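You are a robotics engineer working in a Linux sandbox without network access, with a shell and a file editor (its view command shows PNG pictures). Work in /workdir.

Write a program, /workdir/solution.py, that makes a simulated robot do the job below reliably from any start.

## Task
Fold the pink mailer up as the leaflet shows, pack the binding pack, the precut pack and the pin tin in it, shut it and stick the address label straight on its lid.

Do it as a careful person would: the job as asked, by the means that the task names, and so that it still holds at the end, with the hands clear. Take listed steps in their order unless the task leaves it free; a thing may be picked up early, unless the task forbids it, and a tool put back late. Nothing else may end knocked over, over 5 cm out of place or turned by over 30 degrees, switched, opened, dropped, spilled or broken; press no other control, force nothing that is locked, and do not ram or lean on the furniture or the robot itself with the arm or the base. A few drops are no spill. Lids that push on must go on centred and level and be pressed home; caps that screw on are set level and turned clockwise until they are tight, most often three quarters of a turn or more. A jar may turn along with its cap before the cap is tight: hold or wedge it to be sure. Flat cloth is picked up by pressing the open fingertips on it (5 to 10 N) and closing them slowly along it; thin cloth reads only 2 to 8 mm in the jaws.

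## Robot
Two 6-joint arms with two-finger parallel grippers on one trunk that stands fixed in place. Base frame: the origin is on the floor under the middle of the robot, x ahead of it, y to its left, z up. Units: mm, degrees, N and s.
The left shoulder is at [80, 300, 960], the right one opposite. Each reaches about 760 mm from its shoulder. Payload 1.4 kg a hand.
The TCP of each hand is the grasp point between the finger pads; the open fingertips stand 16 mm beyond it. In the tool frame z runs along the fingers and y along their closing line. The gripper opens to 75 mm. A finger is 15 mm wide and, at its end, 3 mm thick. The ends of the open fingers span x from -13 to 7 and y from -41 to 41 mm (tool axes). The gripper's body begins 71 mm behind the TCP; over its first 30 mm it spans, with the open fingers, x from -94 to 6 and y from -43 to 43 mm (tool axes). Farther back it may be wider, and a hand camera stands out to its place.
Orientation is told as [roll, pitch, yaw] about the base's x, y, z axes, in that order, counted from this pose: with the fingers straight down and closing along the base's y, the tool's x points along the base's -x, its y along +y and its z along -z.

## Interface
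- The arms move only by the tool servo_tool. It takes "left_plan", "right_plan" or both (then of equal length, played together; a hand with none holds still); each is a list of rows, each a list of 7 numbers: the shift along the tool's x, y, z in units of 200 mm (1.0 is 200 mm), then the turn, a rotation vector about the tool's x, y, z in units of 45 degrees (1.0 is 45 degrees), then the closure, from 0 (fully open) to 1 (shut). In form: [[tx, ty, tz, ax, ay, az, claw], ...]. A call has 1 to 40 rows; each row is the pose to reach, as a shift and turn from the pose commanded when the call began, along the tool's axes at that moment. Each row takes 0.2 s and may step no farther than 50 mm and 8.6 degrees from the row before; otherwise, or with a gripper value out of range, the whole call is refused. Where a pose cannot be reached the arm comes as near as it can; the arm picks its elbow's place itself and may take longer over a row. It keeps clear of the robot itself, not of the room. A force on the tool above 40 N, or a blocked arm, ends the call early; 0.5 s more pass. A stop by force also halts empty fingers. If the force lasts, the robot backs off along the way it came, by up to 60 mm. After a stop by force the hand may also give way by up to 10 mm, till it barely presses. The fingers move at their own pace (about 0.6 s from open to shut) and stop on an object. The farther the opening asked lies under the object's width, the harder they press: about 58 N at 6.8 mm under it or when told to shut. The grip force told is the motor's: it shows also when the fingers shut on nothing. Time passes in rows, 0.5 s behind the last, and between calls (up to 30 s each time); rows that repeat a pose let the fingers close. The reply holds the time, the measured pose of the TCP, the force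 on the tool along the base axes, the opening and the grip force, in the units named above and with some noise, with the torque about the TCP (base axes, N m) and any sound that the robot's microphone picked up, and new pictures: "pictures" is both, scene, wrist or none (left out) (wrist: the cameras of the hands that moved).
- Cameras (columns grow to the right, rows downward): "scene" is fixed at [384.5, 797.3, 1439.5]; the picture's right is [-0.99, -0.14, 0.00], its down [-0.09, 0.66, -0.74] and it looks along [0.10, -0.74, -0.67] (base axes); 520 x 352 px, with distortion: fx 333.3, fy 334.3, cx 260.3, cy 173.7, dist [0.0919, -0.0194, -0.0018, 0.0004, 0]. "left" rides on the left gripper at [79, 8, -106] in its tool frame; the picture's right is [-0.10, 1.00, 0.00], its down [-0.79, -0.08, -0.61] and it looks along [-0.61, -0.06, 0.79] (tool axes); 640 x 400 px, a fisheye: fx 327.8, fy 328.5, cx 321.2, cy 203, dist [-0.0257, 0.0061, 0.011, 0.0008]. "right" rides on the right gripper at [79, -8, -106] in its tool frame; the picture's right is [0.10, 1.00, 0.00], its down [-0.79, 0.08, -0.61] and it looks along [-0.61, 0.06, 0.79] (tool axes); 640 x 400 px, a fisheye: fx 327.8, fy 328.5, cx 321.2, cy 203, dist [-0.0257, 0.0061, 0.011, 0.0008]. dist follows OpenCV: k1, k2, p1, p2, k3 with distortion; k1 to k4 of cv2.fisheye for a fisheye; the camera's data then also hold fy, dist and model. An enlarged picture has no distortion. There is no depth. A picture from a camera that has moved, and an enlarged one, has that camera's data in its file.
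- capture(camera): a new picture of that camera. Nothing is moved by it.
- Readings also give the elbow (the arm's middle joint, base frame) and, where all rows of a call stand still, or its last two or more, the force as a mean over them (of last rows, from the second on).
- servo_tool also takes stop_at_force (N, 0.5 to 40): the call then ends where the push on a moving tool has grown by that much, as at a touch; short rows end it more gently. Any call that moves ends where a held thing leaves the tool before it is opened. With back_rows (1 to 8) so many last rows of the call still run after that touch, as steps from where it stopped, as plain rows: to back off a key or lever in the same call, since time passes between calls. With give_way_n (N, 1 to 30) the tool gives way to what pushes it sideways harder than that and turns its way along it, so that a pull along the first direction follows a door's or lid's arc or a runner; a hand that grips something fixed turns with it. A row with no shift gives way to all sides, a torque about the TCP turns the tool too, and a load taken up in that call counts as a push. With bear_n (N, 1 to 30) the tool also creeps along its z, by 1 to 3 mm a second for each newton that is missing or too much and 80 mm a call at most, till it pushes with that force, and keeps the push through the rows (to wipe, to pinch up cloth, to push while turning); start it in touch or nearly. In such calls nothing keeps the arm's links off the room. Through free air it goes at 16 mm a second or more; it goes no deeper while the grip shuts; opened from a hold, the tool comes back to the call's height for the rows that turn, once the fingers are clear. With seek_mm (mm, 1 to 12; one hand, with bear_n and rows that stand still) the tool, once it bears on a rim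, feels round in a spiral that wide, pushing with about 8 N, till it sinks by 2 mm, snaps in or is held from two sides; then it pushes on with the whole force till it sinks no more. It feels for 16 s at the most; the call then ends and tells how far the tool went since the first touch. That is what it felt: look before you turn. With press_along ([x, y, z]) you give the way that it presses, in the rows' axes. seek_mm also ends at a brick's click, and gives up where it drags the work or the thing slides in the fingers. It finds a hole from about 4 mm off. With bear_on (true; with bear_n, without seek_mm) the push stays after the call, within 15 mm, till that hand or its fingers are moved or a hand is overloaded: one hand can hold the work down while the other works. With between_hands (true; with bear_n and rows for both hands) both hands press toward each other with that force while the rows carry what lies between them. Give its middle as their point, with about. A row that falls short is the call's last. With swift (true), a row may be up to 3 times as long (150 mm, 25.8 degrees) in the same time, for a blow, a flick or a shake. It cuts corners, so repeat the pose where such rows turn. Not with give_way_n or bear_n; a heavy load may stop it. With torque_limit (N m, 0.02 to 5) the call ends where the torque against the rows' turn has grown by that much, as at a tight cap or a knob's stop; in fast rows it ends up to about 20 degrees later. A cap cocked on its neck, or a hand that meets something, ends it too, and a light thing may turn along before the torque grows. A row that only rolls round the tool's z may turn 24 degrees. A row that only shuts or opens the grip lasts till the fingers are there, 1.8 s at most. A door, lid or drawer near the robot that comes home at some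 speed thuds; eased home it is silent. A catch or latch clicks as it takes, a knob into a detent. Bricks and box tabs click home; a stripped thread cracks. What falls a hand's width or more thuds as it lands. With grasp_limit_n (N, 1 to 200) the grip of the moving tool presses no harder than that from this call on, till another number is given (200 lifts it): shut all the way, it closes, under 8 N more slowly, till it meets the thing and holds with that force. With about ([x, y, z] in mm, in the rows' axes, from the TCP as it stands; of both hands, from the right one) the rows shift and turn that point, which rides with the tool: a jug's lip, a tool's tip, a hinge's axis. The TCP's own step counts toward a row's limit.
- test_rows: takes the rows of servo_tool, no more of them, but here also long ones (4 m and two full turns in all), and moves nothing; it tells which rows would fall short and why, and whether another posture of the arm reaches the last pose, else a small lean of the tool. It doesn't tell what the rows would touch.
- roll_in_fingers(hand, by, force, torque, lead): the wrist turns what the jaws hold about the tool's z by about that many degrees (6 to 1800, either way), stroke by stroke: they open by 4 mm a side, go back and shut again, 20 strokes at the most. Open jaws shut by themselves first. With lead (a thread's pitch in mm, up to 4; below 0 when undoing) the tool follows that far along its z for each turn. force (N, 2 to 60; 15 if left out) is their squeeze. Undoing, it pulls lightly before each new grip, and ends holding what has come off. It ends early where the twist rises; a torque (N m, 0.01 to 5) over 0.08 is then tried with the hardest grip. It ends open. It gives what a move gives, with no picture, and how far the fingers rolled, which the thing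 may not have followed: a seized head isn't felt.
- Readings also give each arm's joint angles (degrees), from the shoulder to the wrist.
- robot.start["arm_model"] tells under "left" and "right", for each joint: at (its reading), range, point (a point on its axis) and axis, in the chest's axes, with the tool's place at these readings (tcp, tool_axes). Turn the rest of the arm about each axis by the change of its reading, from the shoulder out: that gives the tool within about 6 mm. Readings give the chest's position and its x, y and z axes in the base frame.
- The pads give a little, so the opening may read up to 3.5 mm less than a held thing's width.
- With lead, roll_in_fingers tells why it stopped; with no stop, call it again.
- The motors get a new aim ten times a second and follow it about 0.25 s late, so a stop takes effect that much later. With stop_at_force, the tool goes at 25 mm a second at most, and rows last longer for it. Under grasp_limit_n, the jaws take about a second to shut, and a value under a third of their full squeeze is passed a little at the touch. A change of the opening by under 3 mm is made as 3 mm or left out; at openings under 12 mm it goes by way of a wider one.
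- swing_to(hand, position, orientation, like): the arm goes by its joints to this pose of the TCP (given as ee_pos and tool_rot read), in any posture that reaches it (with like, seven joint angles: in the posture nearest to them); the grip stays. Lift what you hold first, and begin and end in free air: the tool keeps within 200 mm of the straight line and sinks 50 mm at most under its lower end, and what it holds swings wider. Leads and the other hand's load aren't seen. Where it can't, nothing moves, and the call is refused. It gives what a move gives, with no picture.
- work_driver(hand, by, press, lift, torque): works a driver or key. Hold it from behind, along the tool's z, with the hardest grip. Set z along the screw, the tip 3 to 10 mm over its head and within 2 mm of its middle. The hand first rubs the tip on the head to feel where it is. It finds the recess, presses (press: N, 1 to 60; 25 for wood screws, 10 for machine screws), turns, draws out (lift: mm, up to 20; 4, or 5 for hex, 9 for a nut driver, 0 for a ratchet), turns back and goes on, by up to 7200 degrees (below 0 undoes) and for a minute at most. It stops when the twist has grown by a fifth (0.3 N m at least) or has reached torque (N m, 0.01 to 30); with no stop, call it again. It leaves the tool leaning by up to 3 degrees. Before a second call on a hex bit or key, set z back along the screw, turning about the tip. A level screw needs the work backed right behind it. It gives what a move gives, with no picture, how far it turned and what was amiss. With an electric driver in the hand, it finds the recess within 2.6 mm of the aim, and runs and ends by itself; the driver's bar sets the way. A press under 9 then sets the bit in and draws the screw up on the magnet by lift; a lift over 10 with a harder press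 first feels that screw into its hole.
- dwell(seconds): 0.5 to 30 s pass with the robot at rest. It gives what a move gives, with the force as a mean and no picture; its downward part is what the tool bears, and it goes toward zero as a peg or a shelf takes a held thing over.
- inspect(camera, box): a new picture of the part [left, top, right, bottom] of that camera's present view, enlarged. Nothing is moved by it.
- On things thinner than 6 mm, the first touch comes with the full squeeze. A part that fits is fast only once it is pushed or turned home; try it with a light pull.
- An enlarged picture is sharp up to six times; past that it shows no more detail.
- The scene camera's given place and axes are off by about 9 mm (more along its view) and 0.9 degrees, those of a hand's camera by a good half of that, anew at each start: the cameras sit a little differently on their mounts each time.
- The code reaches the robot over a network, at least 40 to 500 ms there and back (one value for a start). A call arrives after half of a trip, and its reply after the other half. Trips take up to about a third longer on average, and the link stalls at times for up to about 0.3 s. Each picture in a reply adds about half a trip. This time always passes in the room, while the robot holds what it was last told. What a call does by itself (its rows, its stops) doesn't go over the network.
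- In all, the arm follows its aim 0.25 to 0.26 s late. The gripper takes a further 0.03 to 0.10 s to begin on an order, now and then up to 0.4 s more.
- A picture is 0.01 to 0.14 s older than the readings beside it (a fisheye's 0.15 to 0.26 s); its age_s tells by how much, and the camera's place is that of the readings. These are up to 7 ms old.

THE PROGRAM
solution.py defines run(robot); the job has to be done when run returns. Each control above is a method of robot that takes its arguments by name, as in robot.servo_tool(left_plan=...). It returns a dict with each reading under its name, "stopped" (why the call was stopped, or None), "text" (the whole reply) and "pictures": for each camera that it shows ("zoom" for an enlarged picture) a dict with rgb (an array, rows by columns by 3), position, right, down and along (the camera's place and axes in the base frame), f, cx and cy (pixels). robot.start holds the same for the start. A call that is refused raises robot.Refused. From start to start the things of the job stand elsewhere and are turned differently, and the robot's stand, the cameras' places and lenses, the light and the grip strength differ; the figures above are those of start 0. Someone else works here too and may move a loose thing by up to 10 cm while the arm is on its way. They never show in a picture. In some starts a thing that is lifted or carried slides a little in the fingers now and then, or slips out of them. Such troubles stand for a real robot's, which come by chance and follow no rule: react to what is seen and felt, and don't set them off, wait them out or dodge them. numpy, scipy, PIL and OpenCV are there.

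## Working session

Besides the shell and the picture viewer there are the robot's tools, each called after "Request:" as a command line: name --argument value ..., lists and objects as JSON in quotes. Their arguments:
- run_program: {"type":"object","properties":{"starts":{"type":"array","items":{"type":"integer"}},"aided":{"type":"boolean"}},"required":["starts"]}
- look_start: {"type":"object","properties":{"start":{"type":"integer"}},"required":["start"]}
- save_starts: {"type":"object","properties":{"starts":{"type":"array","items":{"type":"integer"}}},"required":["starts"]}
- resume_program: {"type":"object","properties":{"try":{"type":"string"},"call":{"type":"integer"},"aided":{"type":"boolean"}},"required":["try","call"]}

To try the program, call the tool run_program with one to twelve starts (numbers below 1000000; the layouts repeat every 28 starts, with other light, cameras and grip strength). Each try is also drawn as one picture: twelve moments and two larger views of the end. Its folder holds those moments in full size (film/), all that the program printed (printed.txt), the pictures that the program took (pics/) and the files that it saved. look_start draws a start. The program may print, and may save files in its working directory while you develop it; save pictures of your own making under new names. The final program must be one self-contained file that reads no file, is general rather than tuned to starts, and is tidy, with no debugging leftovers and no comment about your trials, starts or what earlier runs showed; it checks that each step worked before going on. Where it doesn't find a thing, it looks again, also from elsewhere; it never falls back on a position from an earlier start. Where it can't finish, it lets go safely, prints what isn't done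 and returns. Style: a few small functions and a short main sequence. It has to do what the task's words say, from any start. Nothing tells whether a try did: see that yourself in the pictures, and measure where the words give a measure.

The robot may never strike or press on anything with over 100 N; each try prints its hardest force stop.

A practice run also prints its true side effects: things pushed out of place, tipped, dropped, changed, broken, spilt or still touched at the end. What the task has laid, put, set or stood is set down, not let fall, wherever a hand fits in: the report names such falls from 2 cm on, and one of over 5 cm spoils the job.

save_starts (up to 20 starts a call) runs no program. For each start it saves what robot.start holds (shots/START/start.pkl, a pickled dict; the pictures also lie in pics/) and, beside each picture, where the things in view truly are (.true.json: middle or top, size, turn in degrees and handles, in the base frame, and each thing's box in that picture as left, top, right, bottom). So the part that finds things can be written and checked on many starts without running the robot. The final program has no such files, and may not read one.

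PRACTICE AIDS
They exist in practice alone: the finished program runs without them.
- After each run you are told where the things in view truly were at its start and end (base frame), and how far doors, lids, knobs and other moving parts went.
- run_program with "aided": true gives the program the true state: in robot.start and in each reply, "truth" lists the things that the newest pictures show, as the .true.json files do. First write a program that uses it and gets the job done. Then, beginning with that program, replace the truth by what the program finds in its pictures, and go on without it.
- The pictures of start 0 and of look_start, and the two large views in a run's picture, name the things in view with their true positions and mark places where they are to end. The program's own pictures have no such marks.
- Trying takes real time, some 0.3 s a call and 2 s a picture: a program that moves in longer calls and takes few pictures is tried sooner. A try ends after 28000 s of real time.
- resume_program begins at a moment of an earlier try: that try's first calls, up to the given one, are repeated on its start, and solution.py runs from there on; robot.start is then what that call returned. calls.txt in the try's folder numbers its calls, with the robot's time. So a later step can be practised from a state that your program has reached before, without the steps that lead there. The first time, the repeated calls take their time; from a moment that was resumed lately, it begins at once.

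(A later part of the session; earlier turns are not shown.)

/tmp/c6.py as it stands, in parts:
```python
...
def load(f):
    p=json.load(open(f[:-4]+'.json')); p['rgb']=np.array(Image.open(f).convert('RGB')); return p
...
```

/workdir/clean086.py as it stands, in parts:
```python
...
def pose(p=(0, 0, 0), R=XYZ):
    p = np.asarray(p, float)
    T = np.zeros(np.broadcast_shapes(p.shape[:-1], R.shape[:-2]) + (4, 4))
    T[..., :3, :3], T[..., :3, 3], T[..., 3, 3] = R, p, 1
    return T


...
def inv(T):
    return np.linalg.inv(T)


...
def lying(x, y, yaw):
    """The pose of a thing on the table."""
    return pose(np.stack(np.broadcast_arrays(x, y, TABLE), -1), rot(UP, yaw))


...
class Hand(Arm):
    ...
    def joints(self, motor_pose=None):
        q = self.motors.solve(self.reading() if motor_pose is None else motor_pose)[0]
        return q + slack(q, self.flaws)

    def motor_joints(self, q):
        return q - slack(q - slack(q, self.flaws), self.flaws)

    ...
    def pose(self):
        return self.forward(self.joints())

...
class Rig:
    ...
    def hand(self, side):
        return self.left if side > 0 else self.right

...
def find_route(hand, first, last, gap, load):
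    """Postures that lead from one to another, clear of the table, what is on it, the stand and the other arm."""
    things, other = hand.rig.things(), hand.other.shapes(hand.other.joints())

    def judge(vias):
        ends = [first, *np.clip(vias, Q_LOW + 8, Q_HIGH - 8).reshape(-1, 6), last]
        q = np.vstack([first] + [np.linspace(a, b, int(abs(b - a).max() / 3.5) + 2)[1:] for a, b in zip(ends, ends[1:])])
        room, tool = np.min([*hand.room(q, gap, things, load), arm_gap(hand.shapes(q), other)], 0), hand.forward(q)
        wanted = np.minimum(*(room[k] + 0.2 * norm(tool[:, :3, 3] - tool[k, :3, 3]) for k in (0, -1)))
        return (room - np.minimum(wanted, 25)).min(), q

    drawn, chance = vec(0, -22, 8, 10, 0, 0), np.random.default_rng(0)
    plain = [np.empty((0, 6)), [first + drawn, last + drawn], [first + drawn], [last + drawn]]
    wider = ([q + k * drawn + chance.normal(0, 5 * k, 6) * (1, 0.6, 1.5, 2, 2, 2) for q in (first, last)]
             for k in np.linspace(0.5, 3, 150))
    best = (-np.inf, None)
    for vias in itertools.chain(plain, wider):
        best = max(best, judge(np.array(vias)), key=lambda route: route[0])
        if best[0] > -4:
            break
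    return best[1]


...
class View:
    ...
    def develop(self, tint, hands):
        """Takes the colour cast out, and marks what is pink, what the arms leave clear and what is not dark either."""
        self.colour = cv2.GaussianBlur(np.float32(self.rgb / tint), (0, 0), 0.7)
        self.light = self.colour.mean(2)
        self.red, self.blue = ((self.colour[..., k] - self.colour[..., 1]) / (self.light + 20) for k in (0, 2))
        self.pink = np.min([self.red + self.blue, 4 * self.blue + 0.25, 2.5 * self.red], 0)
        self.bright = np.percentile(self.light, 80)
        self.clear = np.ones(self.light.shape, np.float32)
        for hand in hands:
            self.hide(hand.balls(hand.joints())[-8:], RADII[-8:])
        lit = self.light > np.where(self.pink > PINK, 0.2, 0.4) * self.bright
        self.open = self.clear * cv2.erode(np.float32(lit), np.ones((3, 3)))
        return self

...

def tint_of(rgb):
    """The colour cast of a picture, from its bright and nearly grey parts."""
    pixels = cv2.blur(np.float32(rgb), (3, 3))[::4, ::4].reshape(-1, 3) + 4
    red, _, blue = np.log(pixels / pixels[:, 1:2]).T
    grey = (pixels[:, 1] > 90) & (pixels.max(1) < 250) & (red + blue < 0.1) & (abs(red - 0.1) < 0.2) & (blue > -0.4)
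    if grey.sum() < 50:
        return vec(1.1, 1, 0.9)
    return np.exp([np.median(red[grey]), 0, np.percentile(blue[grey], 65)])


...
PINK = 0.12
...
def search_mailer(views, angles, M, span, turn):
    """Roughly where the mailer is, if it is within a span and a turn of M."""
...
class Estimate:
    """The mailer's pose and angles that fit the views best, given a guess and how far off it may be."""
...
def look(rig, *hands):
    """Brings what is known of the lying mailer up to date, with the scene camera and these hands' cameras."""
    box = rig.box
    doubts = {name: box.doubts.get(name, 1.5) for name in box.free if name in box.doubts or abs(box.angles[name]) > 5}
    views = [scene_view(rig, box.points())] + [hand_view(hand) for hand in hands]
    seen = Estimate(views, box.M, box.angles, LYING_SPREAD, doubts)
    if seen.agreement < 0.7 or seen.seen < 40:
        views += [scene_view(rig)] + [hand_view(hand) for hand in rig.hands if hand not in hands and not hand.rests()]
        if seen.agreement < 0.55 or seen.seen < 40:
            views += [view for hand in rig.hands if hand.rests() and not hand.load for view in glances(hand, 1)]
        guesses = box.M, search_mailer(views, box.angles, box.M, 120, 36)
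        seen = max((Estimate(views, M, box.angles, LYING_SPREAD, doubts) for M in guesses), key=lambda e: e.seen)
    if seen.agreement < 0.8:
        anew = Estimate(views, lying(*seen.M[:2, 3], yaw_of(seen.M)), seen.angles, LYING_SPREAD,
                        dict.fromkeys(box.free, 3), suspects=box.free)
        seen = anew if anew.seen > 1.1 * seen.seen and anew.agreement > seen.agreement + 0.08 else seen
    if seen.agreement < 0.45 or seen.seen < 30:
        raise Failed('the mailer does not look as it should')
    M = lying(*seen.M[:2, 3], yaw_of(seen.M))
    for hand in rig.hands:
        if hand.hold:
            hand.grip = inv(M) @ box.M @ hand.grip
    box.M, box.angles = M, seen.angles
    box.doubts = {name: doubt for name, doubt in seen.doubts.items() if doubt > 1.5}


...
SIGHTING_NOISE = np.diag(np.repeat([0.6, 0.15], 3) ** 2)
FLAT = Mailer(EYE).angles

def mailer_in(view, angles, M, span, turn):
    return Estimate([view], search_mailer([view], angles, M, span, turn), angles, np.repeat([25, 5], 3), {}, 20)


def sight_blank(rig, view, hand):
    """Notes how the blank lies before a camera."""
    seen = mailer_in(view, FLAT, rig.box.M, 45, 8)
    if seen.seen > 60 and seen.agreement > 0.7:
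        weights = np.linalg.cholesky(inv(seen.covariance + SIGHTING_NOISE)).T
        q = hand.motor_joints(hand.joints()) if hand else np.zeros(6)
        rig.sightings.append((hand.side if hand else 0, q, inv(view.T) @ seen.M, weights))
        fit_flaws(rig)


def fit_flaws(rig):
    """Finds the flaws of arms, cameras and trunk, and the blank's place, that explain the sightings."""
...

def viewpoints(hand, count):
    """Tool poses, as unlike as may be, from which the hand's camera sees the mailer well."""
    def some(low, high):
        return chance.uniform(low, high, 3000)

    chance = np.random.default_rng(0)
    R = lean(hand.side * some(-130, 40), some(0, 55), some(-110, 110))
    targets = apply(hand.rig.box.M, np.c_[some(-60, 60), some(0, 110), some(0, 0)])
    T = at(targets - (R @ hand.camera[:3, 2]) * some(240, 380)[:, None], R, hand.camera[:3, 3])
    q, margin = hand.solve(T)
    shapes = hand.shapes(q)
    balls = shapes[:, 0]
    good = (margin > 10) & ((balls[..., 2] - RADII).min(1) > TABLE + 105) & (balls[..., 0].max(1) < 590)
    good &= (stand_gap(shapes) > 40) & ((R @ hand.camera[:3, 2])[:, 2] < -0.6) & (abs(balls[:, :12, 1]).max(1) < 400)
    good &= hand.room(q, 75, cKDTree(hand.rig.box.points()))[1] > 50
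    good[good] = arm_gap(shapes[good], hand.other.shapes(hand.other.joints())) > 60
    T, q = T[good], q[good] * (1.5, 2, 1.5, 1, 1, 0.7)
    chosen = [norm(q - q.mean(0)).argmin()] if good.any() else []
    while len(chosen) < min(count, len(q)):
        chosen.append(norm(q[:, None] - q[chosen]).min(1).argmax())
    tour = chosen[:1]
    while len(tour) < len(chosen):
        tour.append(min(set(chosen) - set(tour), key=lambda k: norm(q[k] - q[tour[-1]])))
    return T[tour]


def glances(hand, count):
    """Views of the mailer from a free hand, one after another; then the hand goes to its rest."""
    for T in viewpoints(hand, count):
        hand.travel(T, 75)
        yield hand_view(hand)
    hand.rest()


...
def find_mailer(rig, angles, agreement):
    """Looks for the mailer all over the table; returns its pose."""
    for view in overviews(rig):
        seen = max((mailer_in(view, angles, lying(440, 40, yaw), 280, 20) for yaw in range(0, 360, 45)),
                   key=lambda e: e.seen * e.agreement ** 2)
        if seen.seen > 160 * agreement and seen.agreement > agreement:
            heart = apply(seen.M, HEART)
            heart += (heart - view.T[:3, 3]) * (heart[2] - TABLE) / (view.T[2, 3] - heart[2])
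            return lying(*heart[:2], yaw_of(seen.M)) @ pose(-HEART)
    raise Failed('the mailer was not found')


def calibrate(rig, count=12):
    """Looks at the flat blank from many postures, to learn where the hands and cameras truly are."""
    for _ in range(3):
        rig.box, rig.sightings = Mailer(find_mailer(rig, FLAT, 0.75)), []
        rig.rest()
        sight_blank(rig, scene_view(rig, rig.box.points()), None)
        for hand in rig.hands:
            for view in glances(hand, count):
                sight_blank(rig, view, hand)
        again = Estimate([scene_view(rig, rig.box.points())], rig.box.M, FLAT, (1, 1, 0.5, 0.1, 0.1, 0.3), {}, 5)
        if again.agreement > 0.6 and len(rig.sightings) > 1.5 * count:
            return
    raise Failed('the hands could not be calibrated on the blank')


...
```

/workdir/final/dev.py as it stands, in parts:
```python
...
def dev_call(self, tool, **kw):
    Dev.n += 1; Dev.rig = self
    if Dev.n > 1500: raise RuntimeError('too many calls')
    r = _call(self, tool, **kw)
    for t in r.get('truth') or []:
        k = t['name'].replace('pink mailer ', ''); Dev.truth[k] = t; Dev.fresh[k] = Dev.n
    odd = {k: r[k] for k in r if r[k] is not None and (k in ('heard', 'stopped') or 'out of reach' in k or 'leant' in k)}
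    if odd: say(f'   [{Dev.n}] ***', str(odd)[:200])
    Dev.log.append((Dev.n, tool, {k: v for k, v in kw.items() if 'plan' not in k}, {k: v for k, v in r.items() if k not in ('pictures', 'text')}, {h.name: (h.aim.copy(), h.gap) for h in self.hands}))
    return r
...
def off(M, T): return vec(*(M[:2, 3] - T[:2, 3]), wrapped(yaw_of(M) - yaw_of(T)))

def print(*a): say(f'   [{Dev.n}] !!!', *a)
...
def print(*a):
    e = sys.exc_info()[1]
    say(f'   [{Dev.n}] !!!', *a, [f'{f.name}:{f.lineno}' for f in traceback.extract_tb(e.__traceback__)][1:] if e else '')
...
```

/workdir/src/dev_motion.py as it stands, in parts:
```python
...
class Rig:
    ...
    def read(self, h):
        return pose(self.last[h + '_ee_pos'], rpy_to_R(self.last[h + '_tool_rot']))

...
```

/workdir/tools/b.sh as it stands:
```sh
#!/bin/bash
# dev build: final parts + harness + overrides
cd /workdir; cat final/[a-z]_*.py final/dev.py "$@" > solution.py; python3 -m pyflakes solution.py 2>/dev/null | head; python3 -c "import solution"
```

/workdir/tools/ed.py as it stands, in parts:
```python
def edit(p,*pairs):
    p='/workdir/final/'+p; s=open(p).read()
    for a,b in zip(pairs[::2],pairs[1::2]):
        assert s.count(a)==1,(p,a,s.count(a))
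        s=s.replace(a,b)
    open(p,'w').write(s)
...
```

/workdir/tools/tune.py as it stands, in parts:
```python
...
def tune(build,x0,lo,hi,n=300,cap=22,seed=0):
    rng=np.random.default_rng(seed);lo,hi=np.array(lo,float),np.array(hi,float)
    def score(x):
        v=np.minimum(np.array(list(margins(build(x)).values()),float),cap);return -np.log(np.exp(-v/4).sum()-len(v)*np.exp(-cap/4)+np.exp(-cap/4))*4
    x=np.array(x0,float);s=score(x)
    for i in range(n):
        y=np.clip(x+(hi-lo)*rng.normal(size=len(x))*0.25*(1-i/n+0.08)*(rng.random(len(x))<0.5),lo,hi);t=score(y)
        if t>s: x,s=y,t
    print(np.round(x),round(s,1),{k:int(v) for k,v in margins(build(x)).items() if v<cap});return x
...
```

View /workdir/view/a.png

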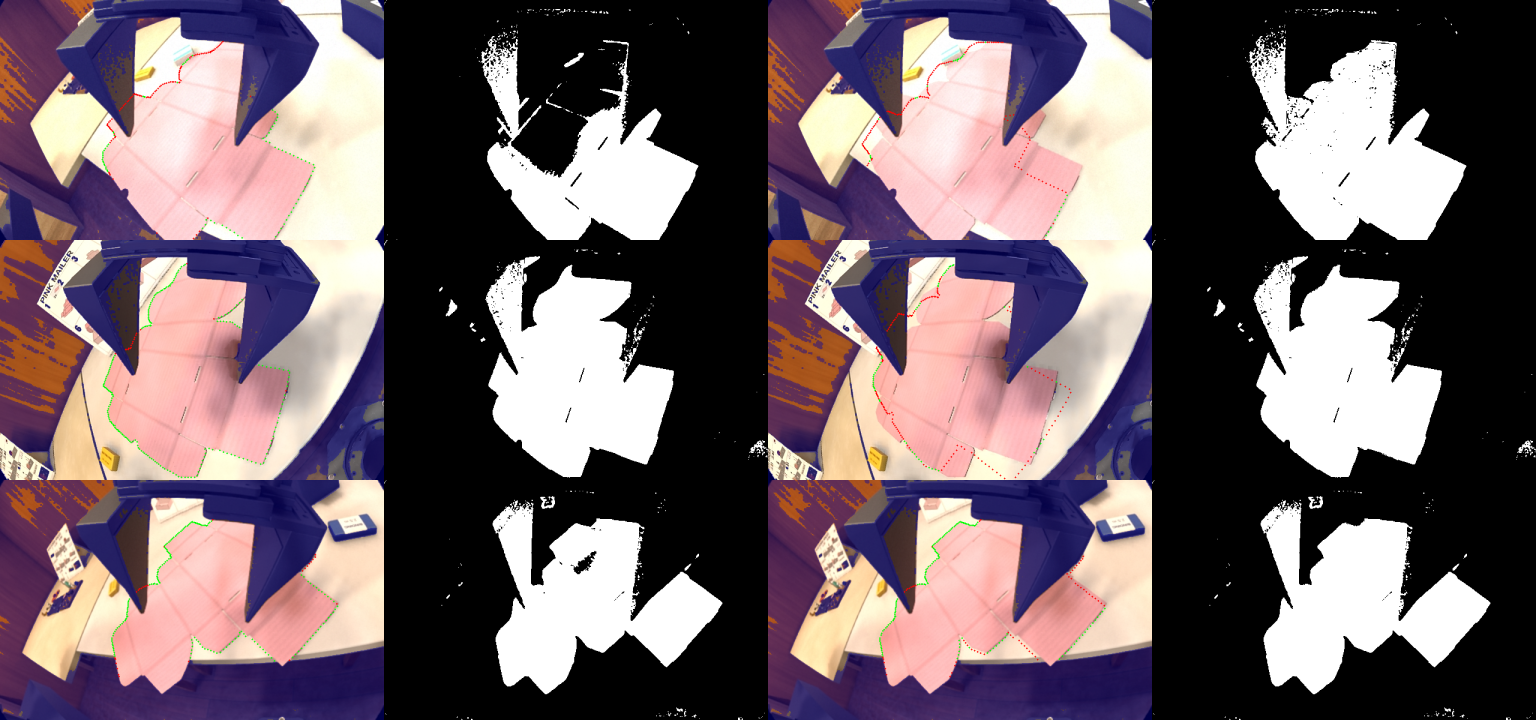

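```bash
cd /workdir && cat tools/ed.py && grep -n "mailer_in\|glances(\|viewpoints(" final/*.py && python3 - <<'E'
exec(open('tools/ed.py').read())
edit('e_view.py','''        self.pink = np.min([self.red + self.blue, 4 * self.blue + 0.25, 2.5 * self.red], 0)
''','''        self.pink = np.min([self.red + self.blue, 4 * self.blue + 0.25, 2.5 * self.red], 0)
        self.pink[washed_out(self.colour * tint, self.pink > PINK) & (self.pink < 2 * PINK)] = 2 * PINK
''','''def tint_of(rgb):
''','''def washed_out(rgb, pink):
    """Where glare cuts the card's red off: there it is known by its blue and green, from the brightest of the pink."""
    red, green, blue = np.moveaxis(rgb, 2, 0)
    cut_off = (red > 251) & (green < 249)
    known = cut_off & pink
    if known.sum() < 500:
        return known
    return cut_off & (blue - green > np.percentile((blue - green)[known], 30) - 8) & (green < np.percentile(green[known], 90) + 32)


def tint_of(rgb):
''')
edit('g_calibrate.py','''def mailer_in(view, angles, M, span, turn):
    return Estimate([view], search_mailer([view], angles, M, span, turn), angles, np.repeat([25, 5], 3), {}, 20)
''','''def mailer_in(view, angles, guesses):
    """The best fit of the mailer to a view, from rough guesses of its pose."""
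    fits = [Estimate([view], M, angles, np.repeat([25, 5], 3), {}, 20) for M in guesses]
    return max(fits, key=lambda fit: fit.seen * fit.agreement ** 2)
''','''    """Notes how the blank lies before a camera."""
    seen = mailer_in(view, FLAT, rig.box.M, 45, 8)
    if seen.seen > 60 and seen.agreement > 0.7:
        weights = np.linalg.cholesky(inv(seen.covariance + SIGHTING_NOISE)).T
        q = hand.motor_joints(hand.joints()) if hand else np.zeros(6)
        rig.sightings.append((hand.side if hand else 0, q, inv(view.T) @ seen.M, weights))
        fit_flaws(rig)
''','''    """Notes how the blank lies before a camera; returns whether it showed well enough for that."""
    seen = mailer_in(view, FLAT, [search_mailer([view], FLAT, rig.box.M, 45, 8), rig.box.M])
    if seen.seen <= 60 or seen.agreement <= 0.7:
        return False
    weights = np.linalg.cholesky(inv(seen.covariance + SIGHTING_NOISE)).T
    q = hand.motor_joints(hand.joints()) if hand else np.zeros(6)
    rig.sightings.append((hand.side if hand else 0, q, inv(view.T) @ seen.M, weights))
    fit_flaws(rig)
    return True
''','def viewpoints(hand, count):','def viewpoints(hand, count, seed):','np.random.default_rng(0)','np.random.default_rng(seed)',
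'def glances(hand, count):','def glances(hand, count, seed=0):','for T in viewpoints(hand, count):','for T in viewpoints(hand, count, seed):',
'''        seen = max((mailer_in(view, angles, lying(440, 40, yaw), 280, 20) for yaw in range(0, 360, 45)),
                   key=lambda e: e.seen * e.agreement ** 2)
''','''        guesses = [search_mailer([view], angles, lying(440, 40, yaw), 280, 20) for yaw in range(0, 360, 45)]
        seen = mailer_in(view, angles, guesses)
''','''def calibrate(rig, count=12):
''','''def sight_from(hand):
    """Sights the blank from ever new postures until enough of them have shown it well; returns how many did."""
    good = 0
    for seed in range(3):
        if good < 9:
            good += sum(sight_blank(hand.rig, view, hand) for view in glances(hand, 12, seed))
    return good


def calibrate(rig):
''','''        for hand in rig.hands:
            for view in glances(hand, count):
                sight_blank(rig, view, hand)
''','''        fewest = min(sight_from(hand) for hand in rig.hands)
''','len(rig.sightings) > 1.5 * count','fewest > 5')
E
awk 'length>128' final/[a-z]_*.py; cat tools/lint.py
```

```text
def edit(p,*pairs):
    p='/workdir/final/'+p; s=open(p).read()
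    for a,b in zip(pairs[::2],pairs[1::2]):
        assert s.count(a)==1,(p,a,s.count(a))
        s=s.replace(a,b)
    open(p,'w').write(s)
def cut(p,a,b,new):
    p='/workdir/final/'+p; s=open(p).read()
    i=s.index(a); j=s.index(b,i+1) if b else len(s)
    open(p,'w').write(s[:i]+new+s[j:])
final/f_see.py:172:            views += [view for hand in rig.hands if hand.rests() and not hand.load for view in glances(hand, 1)]
final/g_calibrate.py:11:def mailer_in(view, angles, M, span, turn):
final/g_calibrate.py:17:    seen = mailer_in(view, FLAT, rig.box.M, 45, 8)
final/g_calibrate.py:46:def viewpoints(hand, count):
final/g_calibrate.py:72:def glances(hand, count):
final/g_calibrate.py:74:    for T in viewpoints(hand, count):
final/g_calibrate.py:95:        seen = max((mailer_in(view, angles, lying(440, 40, yaw), 280, 20) for yaw in range(0, 360, 45)),
final/g_calibrate.py:111:            for view in glances(hand, count):
    return (np.hypot(np.maximum(x - 160, 0), np.maximum(z - 875, np.maximum(815 - z, 0) * (abs(y) < 320))) - RADII).min((-1, -2))
        'front': ('floor', (0, -58.5), (0, -1), mirrored([(0, -109.3), (7, -112.5), (10.2, -119.7), (90.6, -119.7), (91, -58.5)])),
    return cut_off & (blue - green > np.percentile((blue - green)[known], 30) - 8) & (green < np.percentile(green[known], 90) + 32)
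        guesses = [M @ pose(-7 * X) @ about(220 * X, Y, roll) @ about(290 * Y, X, -pitch) for roll in (1, 3) for pitch in (2, 5)]
    left.steer([(lid_grip(*key), 0, [Y, UP]) for key in ((150, -72), (130, -56), (110, -40), (97, -25))], box.M, limit=10, within=6)
import ast,sys,collections,builtins
src=open('/workdir/solution.py').read(); t=ast.parse(src)
loads=collections.Counter(n.id for n in ast.walk(t) if isinstance(n,ast.Name) and isinstance(n.ctx,ast.Load))
attrs=collections.Counter(n.attr for n in ast.walk(t) if isinstance(n,ast.Attribute) and isinstance(n.ctx,ast.Load))
for n in t.body:
    names=[n.name] if isinstance(n,(ast.FunctionDef,ast.ClassDef)) else [x.id for x in ast.walk(n) if isinstance(x,ast.Name) and isinstance(x.ctx,ast.Store)] if isinstance(n,ast.Assign) else [(a.asname or a.name) for a in n.names] if isinstance(n,(ast.Import,ast.ImportFrom)) else []
    for k in names:
        if not loads[k] and k!='run': print('unused global',k)
    if isinstance(n,ast.ClassDef):
        for m in n.body:
            if isinstance(m,ast.FunctionDef) and not attrs[m.name] and m.name[0]!='_': print('unused method',n.name,m.name)
for a in {n.attr for n in ast.walk(t) if isinstance(n,ast.Attribute) and isinstance(n.ctx,ast.Store)}:
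    if not attrs[a]: print('unused attr',a)
stores={n.id for n in ast.walk(t) if isinstance(n,ast.Name) and isinstance(n.ctx,ast.Store)}|{n.arg for n in ast.walk(t) if isinstance(n,ast.arg)}|{n.name for n in ast.walk(t) if isinstance(n,(ast.FunctionDef,ast.ClassDef,ast.ExceptHandler))}|{(a.asname or a.name) for n in ast.walk(t) if isinstance(n,(ast.Import,ast.ImportFrom)) for a in n.names}
for k in loads:
    if k not in stores and not hasattr(builtins,k): print('undefined',k)
for f in ast.walk(t):
    if isinstance(f,ast.FunctionDef):
        l={n.id for n in ast.walk(f) if isinstance(n,ast.Name) and isinstance(n.ctx,ast.Load)}
        s={n.id for n in ast.walk(f) if isinstance(n,ast.Name) and isinstance(n.ctx,ast.Store)}|{a.arg for a in f.args.args}
        if s-l-{'_','self'}: print('unused in',f.name,s-l-{'_','self'})
print('longest line',max(map(len,src.splitlines())))
```

Request:
save_starts --starts '[300,301,302,303,304,305,306,307,308,309,310,311,312,313,314,315,316,317,318,319]'

```text
shots/300: start.pkl, pics/000_scene.true.json, pics/000_right.true.json, pics/000_left.true.json
shots/301: start.pkl, pics/000_scene.true.json, pics/000_right.true.json, pics/000_left.true.json
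shots/302: start.pkl, pics/000_scene.true.json, pics/000_right.true.json, pics/000_left.true.json
shots/303: start.pkl, pics/000_scene.true.json, pics/000_right.true.json, pics/000_left.true.json
shots/304: start.pkl, pics/000_scene.true.json, pics/000_right.true.json, pics/000_left.true.json
shots/305: start.pkl, pics/000_scene.true.json, pics/000_right.true.json, pics/000_left.true.json
shots/306: start.pkl, pics/000_scene.true.json, pics/000_right.true.json, pics/000_left.true.json
shots/307: start.pkl, pics/000_scene.true.json, pics/000_right.true.json, pics/000_left.true.json
shots/308: start.pkl, pics/000_scene.true.json, pics/000_right.true.json, pics/000_left.true.json
shots/309: start.pkl, pics/000_scene.true.json, pics/000_right.true.json, pics/000_left.true.json
shots/310: start.pkl, pics/000_scene.true.json, pics/000_right.true.json, pics/000_left.true.json
shots/311: start.pkl, pics/000_scene.true.json, pics/000_right.true.json, pics/000_left.true.json
shots/312: start.pkl, pics/000_scene.true.json, pics/000_right.true.json, pics/000_left.true.json
shots/313: start.pkl, pics/000_scene.true.json, pics/000_right.true.json, pics/000_left.true.json
shots/314: start.pkl, pics/000_scene.true.json, pics/000_right.true.json, pics/000_left.true.json
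shots/315: start.pkl, pics/000_scene.true.json, pics/000_right.true.json, pics/000_left.true.json
shots/316: start.pkl, pics/000_scene.true.json, pics/000_right.true.json, pics/000_left.true.json
shots/317: start.pkl, pics/000_scene.true.json, pics/000_right.true.json, pics/000_left.true.json
shots/318: start.pkl, pics/000_scene.true.json, pics/000_right.true.json, pics/000_left.true.json
shots/319: start.pkl, pics/000_scene.true.json, pics/000_right.true.json, pics/000_left.true.json
```

Request:
save_starts --starts '[320,321,322,323,324,325,326,327,328,329,330,331,332,333,334,335,336,337,338,339]'

```text
shots/320: start.pkl, pics/000_scene.true.json, pics/000_right.true.json, pics/000_left.true.json
shots/321: start.pkl, pics/000_scene.true.json, pics/000_right.true.json, pics/000_left.true.json
shots/322: start.pkl, pics/000_scene.true.json, pics/000_right.true.json, pics/000_left.true.json
shots/323: start.pkl, pics/000_scene.true.json, pics/000_right.true.json, pics/000_left.true.json
shots/324: start.pkl, pics/000_scene.true.json, pics/000_right.true.json, pics/000_left.true.json
shots/325: start.pkl, pics/000_scene.true.json, pics/000_right.true.json, pics/000_left.true.json
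shots/326: start.pkl, pics/000_scene.true.json, pics/000_right.true.json, pics/000_left.true.json
shots/327: start.pkl, pics/000_scene.true.json, pics/000_right.true.json, pics/000_left.true.json
shots/328: start.pkl, pics/000_scene.true.json, pics/000_right.true.json, pics/000_left.true.json
shots/329: start.pkl, pics/000_scene.true.json, pics/000_right.true.json, pics/000_left.true.json
shots/330: start.pkl, pics/000_scene.true.json, pics/000_right.true.json, pics/000_left.true.json
shots/331: start.pkl, pics/000_scene.true.json, pics/000_right.true.json, pics/000_left.true.json
shots/332: start.pkl, pics/000_scene.true.json, pics/000_right.true.json, pics/000_left.true.json
shots/333: start.pkl, pics/000_scene.true.json, pics/000_right.true.json, pics/000_left.true.json
shots/334: start.pkl, pics/000_scene.true.json, pics/000_right.true.json, pics/000_left.true.json
shots/335: start.pkl, pics/000_scene.true.json, pics/000_right.true.json, pics/000_left.true.json
shots/336: start.pkl, pics/000_scene.true.json, pics/000_right.true.json, pics/000_left.true.json
shots/337: start.pkl, pics/000_scene.true.json, pics/000_right.true.json, pics/000_left.true.json
shots/338: start.pkl, pics/000_scene.true.json, pics/000_right.true.json, pics/000_left.true.json
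shots/339: start.pkl, pics/000_scene.true.json, pics/000_right.true.json, pics/000_left.true.json
```

Request:
save_starts --starts '[340,341,342,343,344,345,346,347,348,349,350,351,352,353,354,355,356,357,358,359]'

```text
shots/340: start.pkl, pics/000_scene.true.json, pics/000_right.true.json, pics/000_left.true.json
shots/341: start.pkl, pics/000_scene.true.json, pics/000_right.true.json, pics/000_left.true.json
shots/342: start.pkl, pics/000_scene.true.json, pics/000_right.true.json, pics/000_left.true.json
shots/343: start.pkl, pics/000_scene.true.json, pics/000_right.true.json, pics/000_left.true.json
shots/344: start.pkl, pics/000_scene.true.json, pics/000_right.true.json, pics/000_left.true.json
shots/345: start.pkl, pics/000_scene.true.json, pics/000_right.true.json, pics/000_left.true.json
shots/346: start.pkl, pics/000_scene.true.json, pics/000_right.true.json, pics/000_left.true.json
shots/347: start.pkl, pics/000_scene.true.json, pics/000_right.true.json, pics/000_left.true.json
shots/348: start.pkl, pics/000_scene.true.json, pics/000_right.true.json, pics/000_left.true.json
shots/349: start.pkl, pics/000_scene.true.json, pics/000_right.true.json, pics/000_left.true.json
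shots/350: start.pkl, pics/000_scene.true.json, pics/000_right.true.json, pics/000_left.true.json
shots/351: start.pkl, pics/000_scene.true.json, pics/000_right.true.json, pics/000_left.true.json
shots/352: start.pkl, pics/000_scene.true.json, pics/000_right.true.json, pics/000_left.true.json
shots/353: start.pkl, pics/000_scene.true.json, pics/000_right.true.json, pics/000_left.true.json
shots/354: start.pkl, pics/000_scene.true.json, pics/000_right.true.json, pics/000_left.true.json
shots/355: start.pkl, pics/000_scene.true.json, pics/000_right.true.json, pics/000_left.true.json
shots/356: start.pkl, pics/000_scene.true.json, pics/000_right.true.json, pics/000_left.true.json
shots/357: start.pkl, pics/000_scene.true.json, pics/000_right.true.json, pics/000_left.true.json
shots/358: start.pkl, pics/000_scene.true.json, pics/000_right.true.json, pics/000_left.true.json
shots/359: start.pkl, pics/000_scene.true.json, pics/000_right.true.json, pics/000_left.true.json
```

Request:
save_starts --starts '[360,361,362,363,364,365,366,367,368,369,370,371,372,373,374,375,376,377,378,379]'

```text
shots/360: start.pkl, pics/000_scene.true.json, pics/000_right.true.json, pics/000_left.true.json
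shots/361: start.pkl, pics/000_scene.true.json, pics/000_right.true.json, pics/000_left.true.json
shots/362: start.pkl, pics/000_scene.true.json, pics/000_right.true.json, pics/000_left.true.json
shots/363: start.pkl, pics/000_scene.true.json, pics/000_right.true.json, pics/000_left.true.json
shots/364: start.pkl, pics/000_scene.true.json, pics/000_right.true.json, pics/000_left.true.json
shots/365: start.pkl, pics/000_scene.true.json, pics/000_right.true.json, pics/000_left.true.json
shots/366: start.pkl, pics/000_scene.true.json, pics/000_right.true.json, pics/000_left.true.json
shots/367: start.pkl, pics/000_scene.true.json, pics/000_right.true.json, pics/000_left.true.json
shots/368: start.pkl, pics/000_scene.true.json, pics/000_right.true.json, pics/000_left.true.json
shots/369: start.pkl, pics/000_scene.true.json, pics/000_right.true.json, pics/000_left.true.json
shots/370: start.pkl, pics/000_scene.true.json, pics/000_right.true.json, pics/000_left.true.json
shots/371: start.pkl, pics/000_scene.true.json, pics/000_right.true.json, pics/000_left.true.json
shots/372: start.pkl, pics/000_scene.true.json, pics/000_right.true.json, pics/000_left.true.json
shots/373: start.pkl, pics/000_scene.true.json, pics/000_right.true.json, pics/000_left.true.json
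shots/374: start.pkl, pics/000_scene.true.json, pics/000_right.true.json, pics/000_left.true.json
shots/375: start.pkl, pics/000_scene.true.json, pics/000_right.true.json, pics/000_left.true.json
shots/376: start.pkl, pics/000_scene.true.json, pics/000_right.true.json, pics/000_left.true.json
shots/377: start.pkl, pics/000_scene.true.json, pics/000_right.true.json, pics/000_left.true.json
shots/378: start.pkl, pics/000_scene.true.json, pics/000_right.true.json, pics/000_left.true.json
shots/379: start.pkl, pics/000_scene.true.json, pics/000_right.true.json, pics/000_left.true.json
```

Request:
save_starts --starts '[380,381,382,383,384,385,386,387,388,389,390,391,392,393,394,395,396,397,398,399]'

```text
shots/380: start.pkl, pics/000_scene.true.json, pics/000_right.true.json, pics/000_left.true.json
shots/381: start.pkl, pics/000_scene.true.json, pics/000_right.true.json, pics/000_left.true.json
shots/382: start.pkl, pics/000_scene.true.json, pics/000_right.true.json, pics/000_left.true.json
shots/383: start.pkl, pics/000_scene.true.json, pics/000_right.true.json, pics/000_left.true.json
shots/384: start.pkl, pics/000_scene.true.json, pics/000_right.true.json, pics/000_left.true.json
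shots/385: start.pkl, pics/000_scene.true.json, pics/000_right.true.json, pics/000_left.true.json
shots/386: start.pkl, pics/000_scene.true.json, pics/000_right.true.json, pics/000_left.true.json
shots/387: start.pkl, pics/000_scene.true.json, pics/000_right.true.json, pics/000_left.true.json
shots/388: start.pkl, pics/000_scene.true.json, pics/000_right.true.json, pics/000_left.true.json
shots/389: start.pkl, pics/000_scene.true.json, pics/000_right.true.json, pics/000_left.true.json
shots/390: start.pkl, pics/000_scene.true.json, pics/000_right.true.json, pics/000_left.true.json
shots/391: start.pkl, pics/000_scene.true.json, pics/000_right.true.json, pics/000_left.true.json
shots/392: start.pkl, pics/000_scene.true.json, pics/000_right.true.json, pics/000_left.true.json
shots/393: start.pkl, pics/000_scene.true.json, pics/000_right.true.json, pics/000_left.true.json
shots/394: start.pkl, pics/000_scene.true.json, pics/000_right.true.json, pics/000_left.true.json
shots/395: start.pkl, pics/000_scene.true.json, pics/000_right.true.json, pics/000_left.true.json
shots/396: start.pkl, pics/000_scene.true.json, pics/000_right.true.json, pics/000_left.true.json
shots/397: start.pkl, pics/000_scene.true.json, pics/000_right.true.json, pics/000_left.true.json
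shots/398: start.pkl, pics/000_scene.true.json, pics/000_right.true.json, pics/000_left.true.json
shots/399: start.pkl, pics/000_scene.true.json, pics/000_right.true.json, pics/000_left.true.json
```

```bash
cd /workdir && python3 - <<'E'
exec(open('tools/ed.py').read())
edit('e_view.py','''    return cut_off & (blue - green > np.percentile((blue - green)[known], 30) - 8) & (green < np.percentile(green[known], 90) + 32)
''','''    alike = blue - green > np.percentile((blue - green)[known], 30) - 8
    return cut_off & alike & (green < np.percentile(green[known], 90) + 32)
''','''"""Where glare cuts the card's red off: there it is known by its blue and green, from the brightest of the pink."""''','''"""Card whose red is cut off by glare: a little brighter than what still shows pink, and alike in blue and green."""''')
E
cat final/[a-z]_*.py final/dev.py exp/f30.py > /tmp/dev/solution.py
cat > /tmp/c7.py <<'E'
import sys,glob,os,json
sys.path.insert(0,'/tmp/dev'); import solution
exec(open('/workdir/tools/off.py').read())
rows={}
for s in [157]+list(range(300,400)):
    st=pickle.load(open(f'/workdir/shots/{s}/start.pkl','rb')); r=[]
    for c in ('scene','left','right'):
        rgb=st['pictures'][c]['rgb']; t=tint_of(rgb)
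        r+=[np.percentile(rgb[...,1],70),(rgb[...,0]>252).mean(),(rgb[...,1]>252).mean(),t[0],t[2]]
    rows[s]=np.array(r)
names=[c+' '+k for c in ('scene','left','right') for k in ('G70','Rclip','Gclip','tr','tb')]
print(157,rows[157])
for k,n in enumerate(names):
    o=sorted(rows,key=lambda s:rows[s][k])
    print(n,'low',[(s,round(float(rows[s][k]),2)) for s in o[:3]] if 'clip' not in n else '','high',[(s,round(float(rows[s][k]),2)) for s in o[-5:]])
E
cd /tmp; python3 c7.py
```

```text
157 [206.     0.16   0.06   1.1    0.9  198.     0.     0.     1.11   0.81 252.     0.43   0.29   1.07   0.94]
scene G70 low [(369, 76.0), (307, 103.0), (391, 112.0)] high [(320, 182.0), (396, 183.0), (302, 187.0), (333, 187.0), (157, 206.0)]
scene Rclip low  high [(353, 0.04), (312, 0.05), (374, 0.07), (320, 0.09), (157, 0.16)]
scene Gclip low  high [(382, 0.02), (320, 0.02), (396, 0.04), (312, 0.05), (157, 0.06)]
scene tr low [(384, 1.02), (381, 1.05), (382, 1.05)] high [(303, 1.17), (308, 1.17), (305, 1.18), (329, 1.19), (378, 1.21)]
scene tb low [(358, 0.83), (345, 0.84), (316, 0.84)] high [(309, 0.94), (370, 0.94), (381, 0.95), (359, 0.96), (384, 1.0)]
left G70 low [(317, 113.0), (331, 134.0), (366, 134.0)] high [(349, 213.0), (391, 215.0), (374, 231.0), (344, 247.0), (303, 254.0)]
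left Rclip low  high [(391, 0.35), (360, 0.36), (374, 0.51), (344, 0.53), (303, 0.61)]
left Gclip low  high [(391, 0.05), (360, 0.07), (374, 0.11), (344, 0.27), (303, 0.44)]
left tr low [(349, 1.03), (303, 1.04), (372, 1.04)] high [(366, 1.2), (396, 1.2), (371, 1.2), (335, 1.21), (324, 1.21)]
left tb low [(387, 0.74), (313, 0.75), (369, 0.76)] high [(349, 0.93), (309, 0.93), (331, 0.94), (304, 0.94), (303, 0.99)]
right G70 low [(322, 141.0), (391, 145.0), (366, 146.0)] high [(364, 239.0), (344, 243.0), (340, 251.0), (157, 252.0), (377, 254.0)]
right Rclip low  high [(340, 0.4), (344, 0.4), (328, 0.4), (157, 0.43), (377, 0.46)]
right Gclip low  high [(364, 0.23), (344, 0.24), (340, 0.25), (157, 0.29), (377, 0.4)]
right tr low [(345, 1.0), (303, 1.02), (342, 1.03)] high [(306, 1.15), (381, 1.15), (363, 1.15), (304, 1.16), (380, 1.17)]
right tb low [(363, 0.85), (334, 0.86), (302, 0.86)] high [(350, 0.95), (388, 0.95), (396, 0.96), (323, 0.96), (359, 0.96)]
```

```bash
cd /workdir && python3 - <<'E'
import cv2,numpy as np
rows=[]
for s in (303,344,377,340,374,369,317,387):
    r=[]
    for c in ('scene','left','right'):
        im=cv2.resize(cv2.imread(f'shots/{s}/pics/000_{c}.png'),(266,170),interpolation=cv2.INTER_AREA); cv2.putText(im,f'{s} {c}',(3,16),0,.5,(0,200,0),2); r.append(im)
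    rows.append(np.hstack(r))
cv2.imwrite('view/a.png',np.vstack([np.hstack(rows[i:i+2]) for i in range(0,8,2)]))
E
sed -i 's/Dev.n > 1500/Dev.n > 1900/' final/dev.py; tools/b.sh exp/f30.py; df -h /workdir | tail -1; free -m | head -2
```

```text
/dev/vda        252G  5.7G   76G   7% /
               total        used        free      shared  buff/cache   available
Mem:            3984         384        3107          13         747        3599
```

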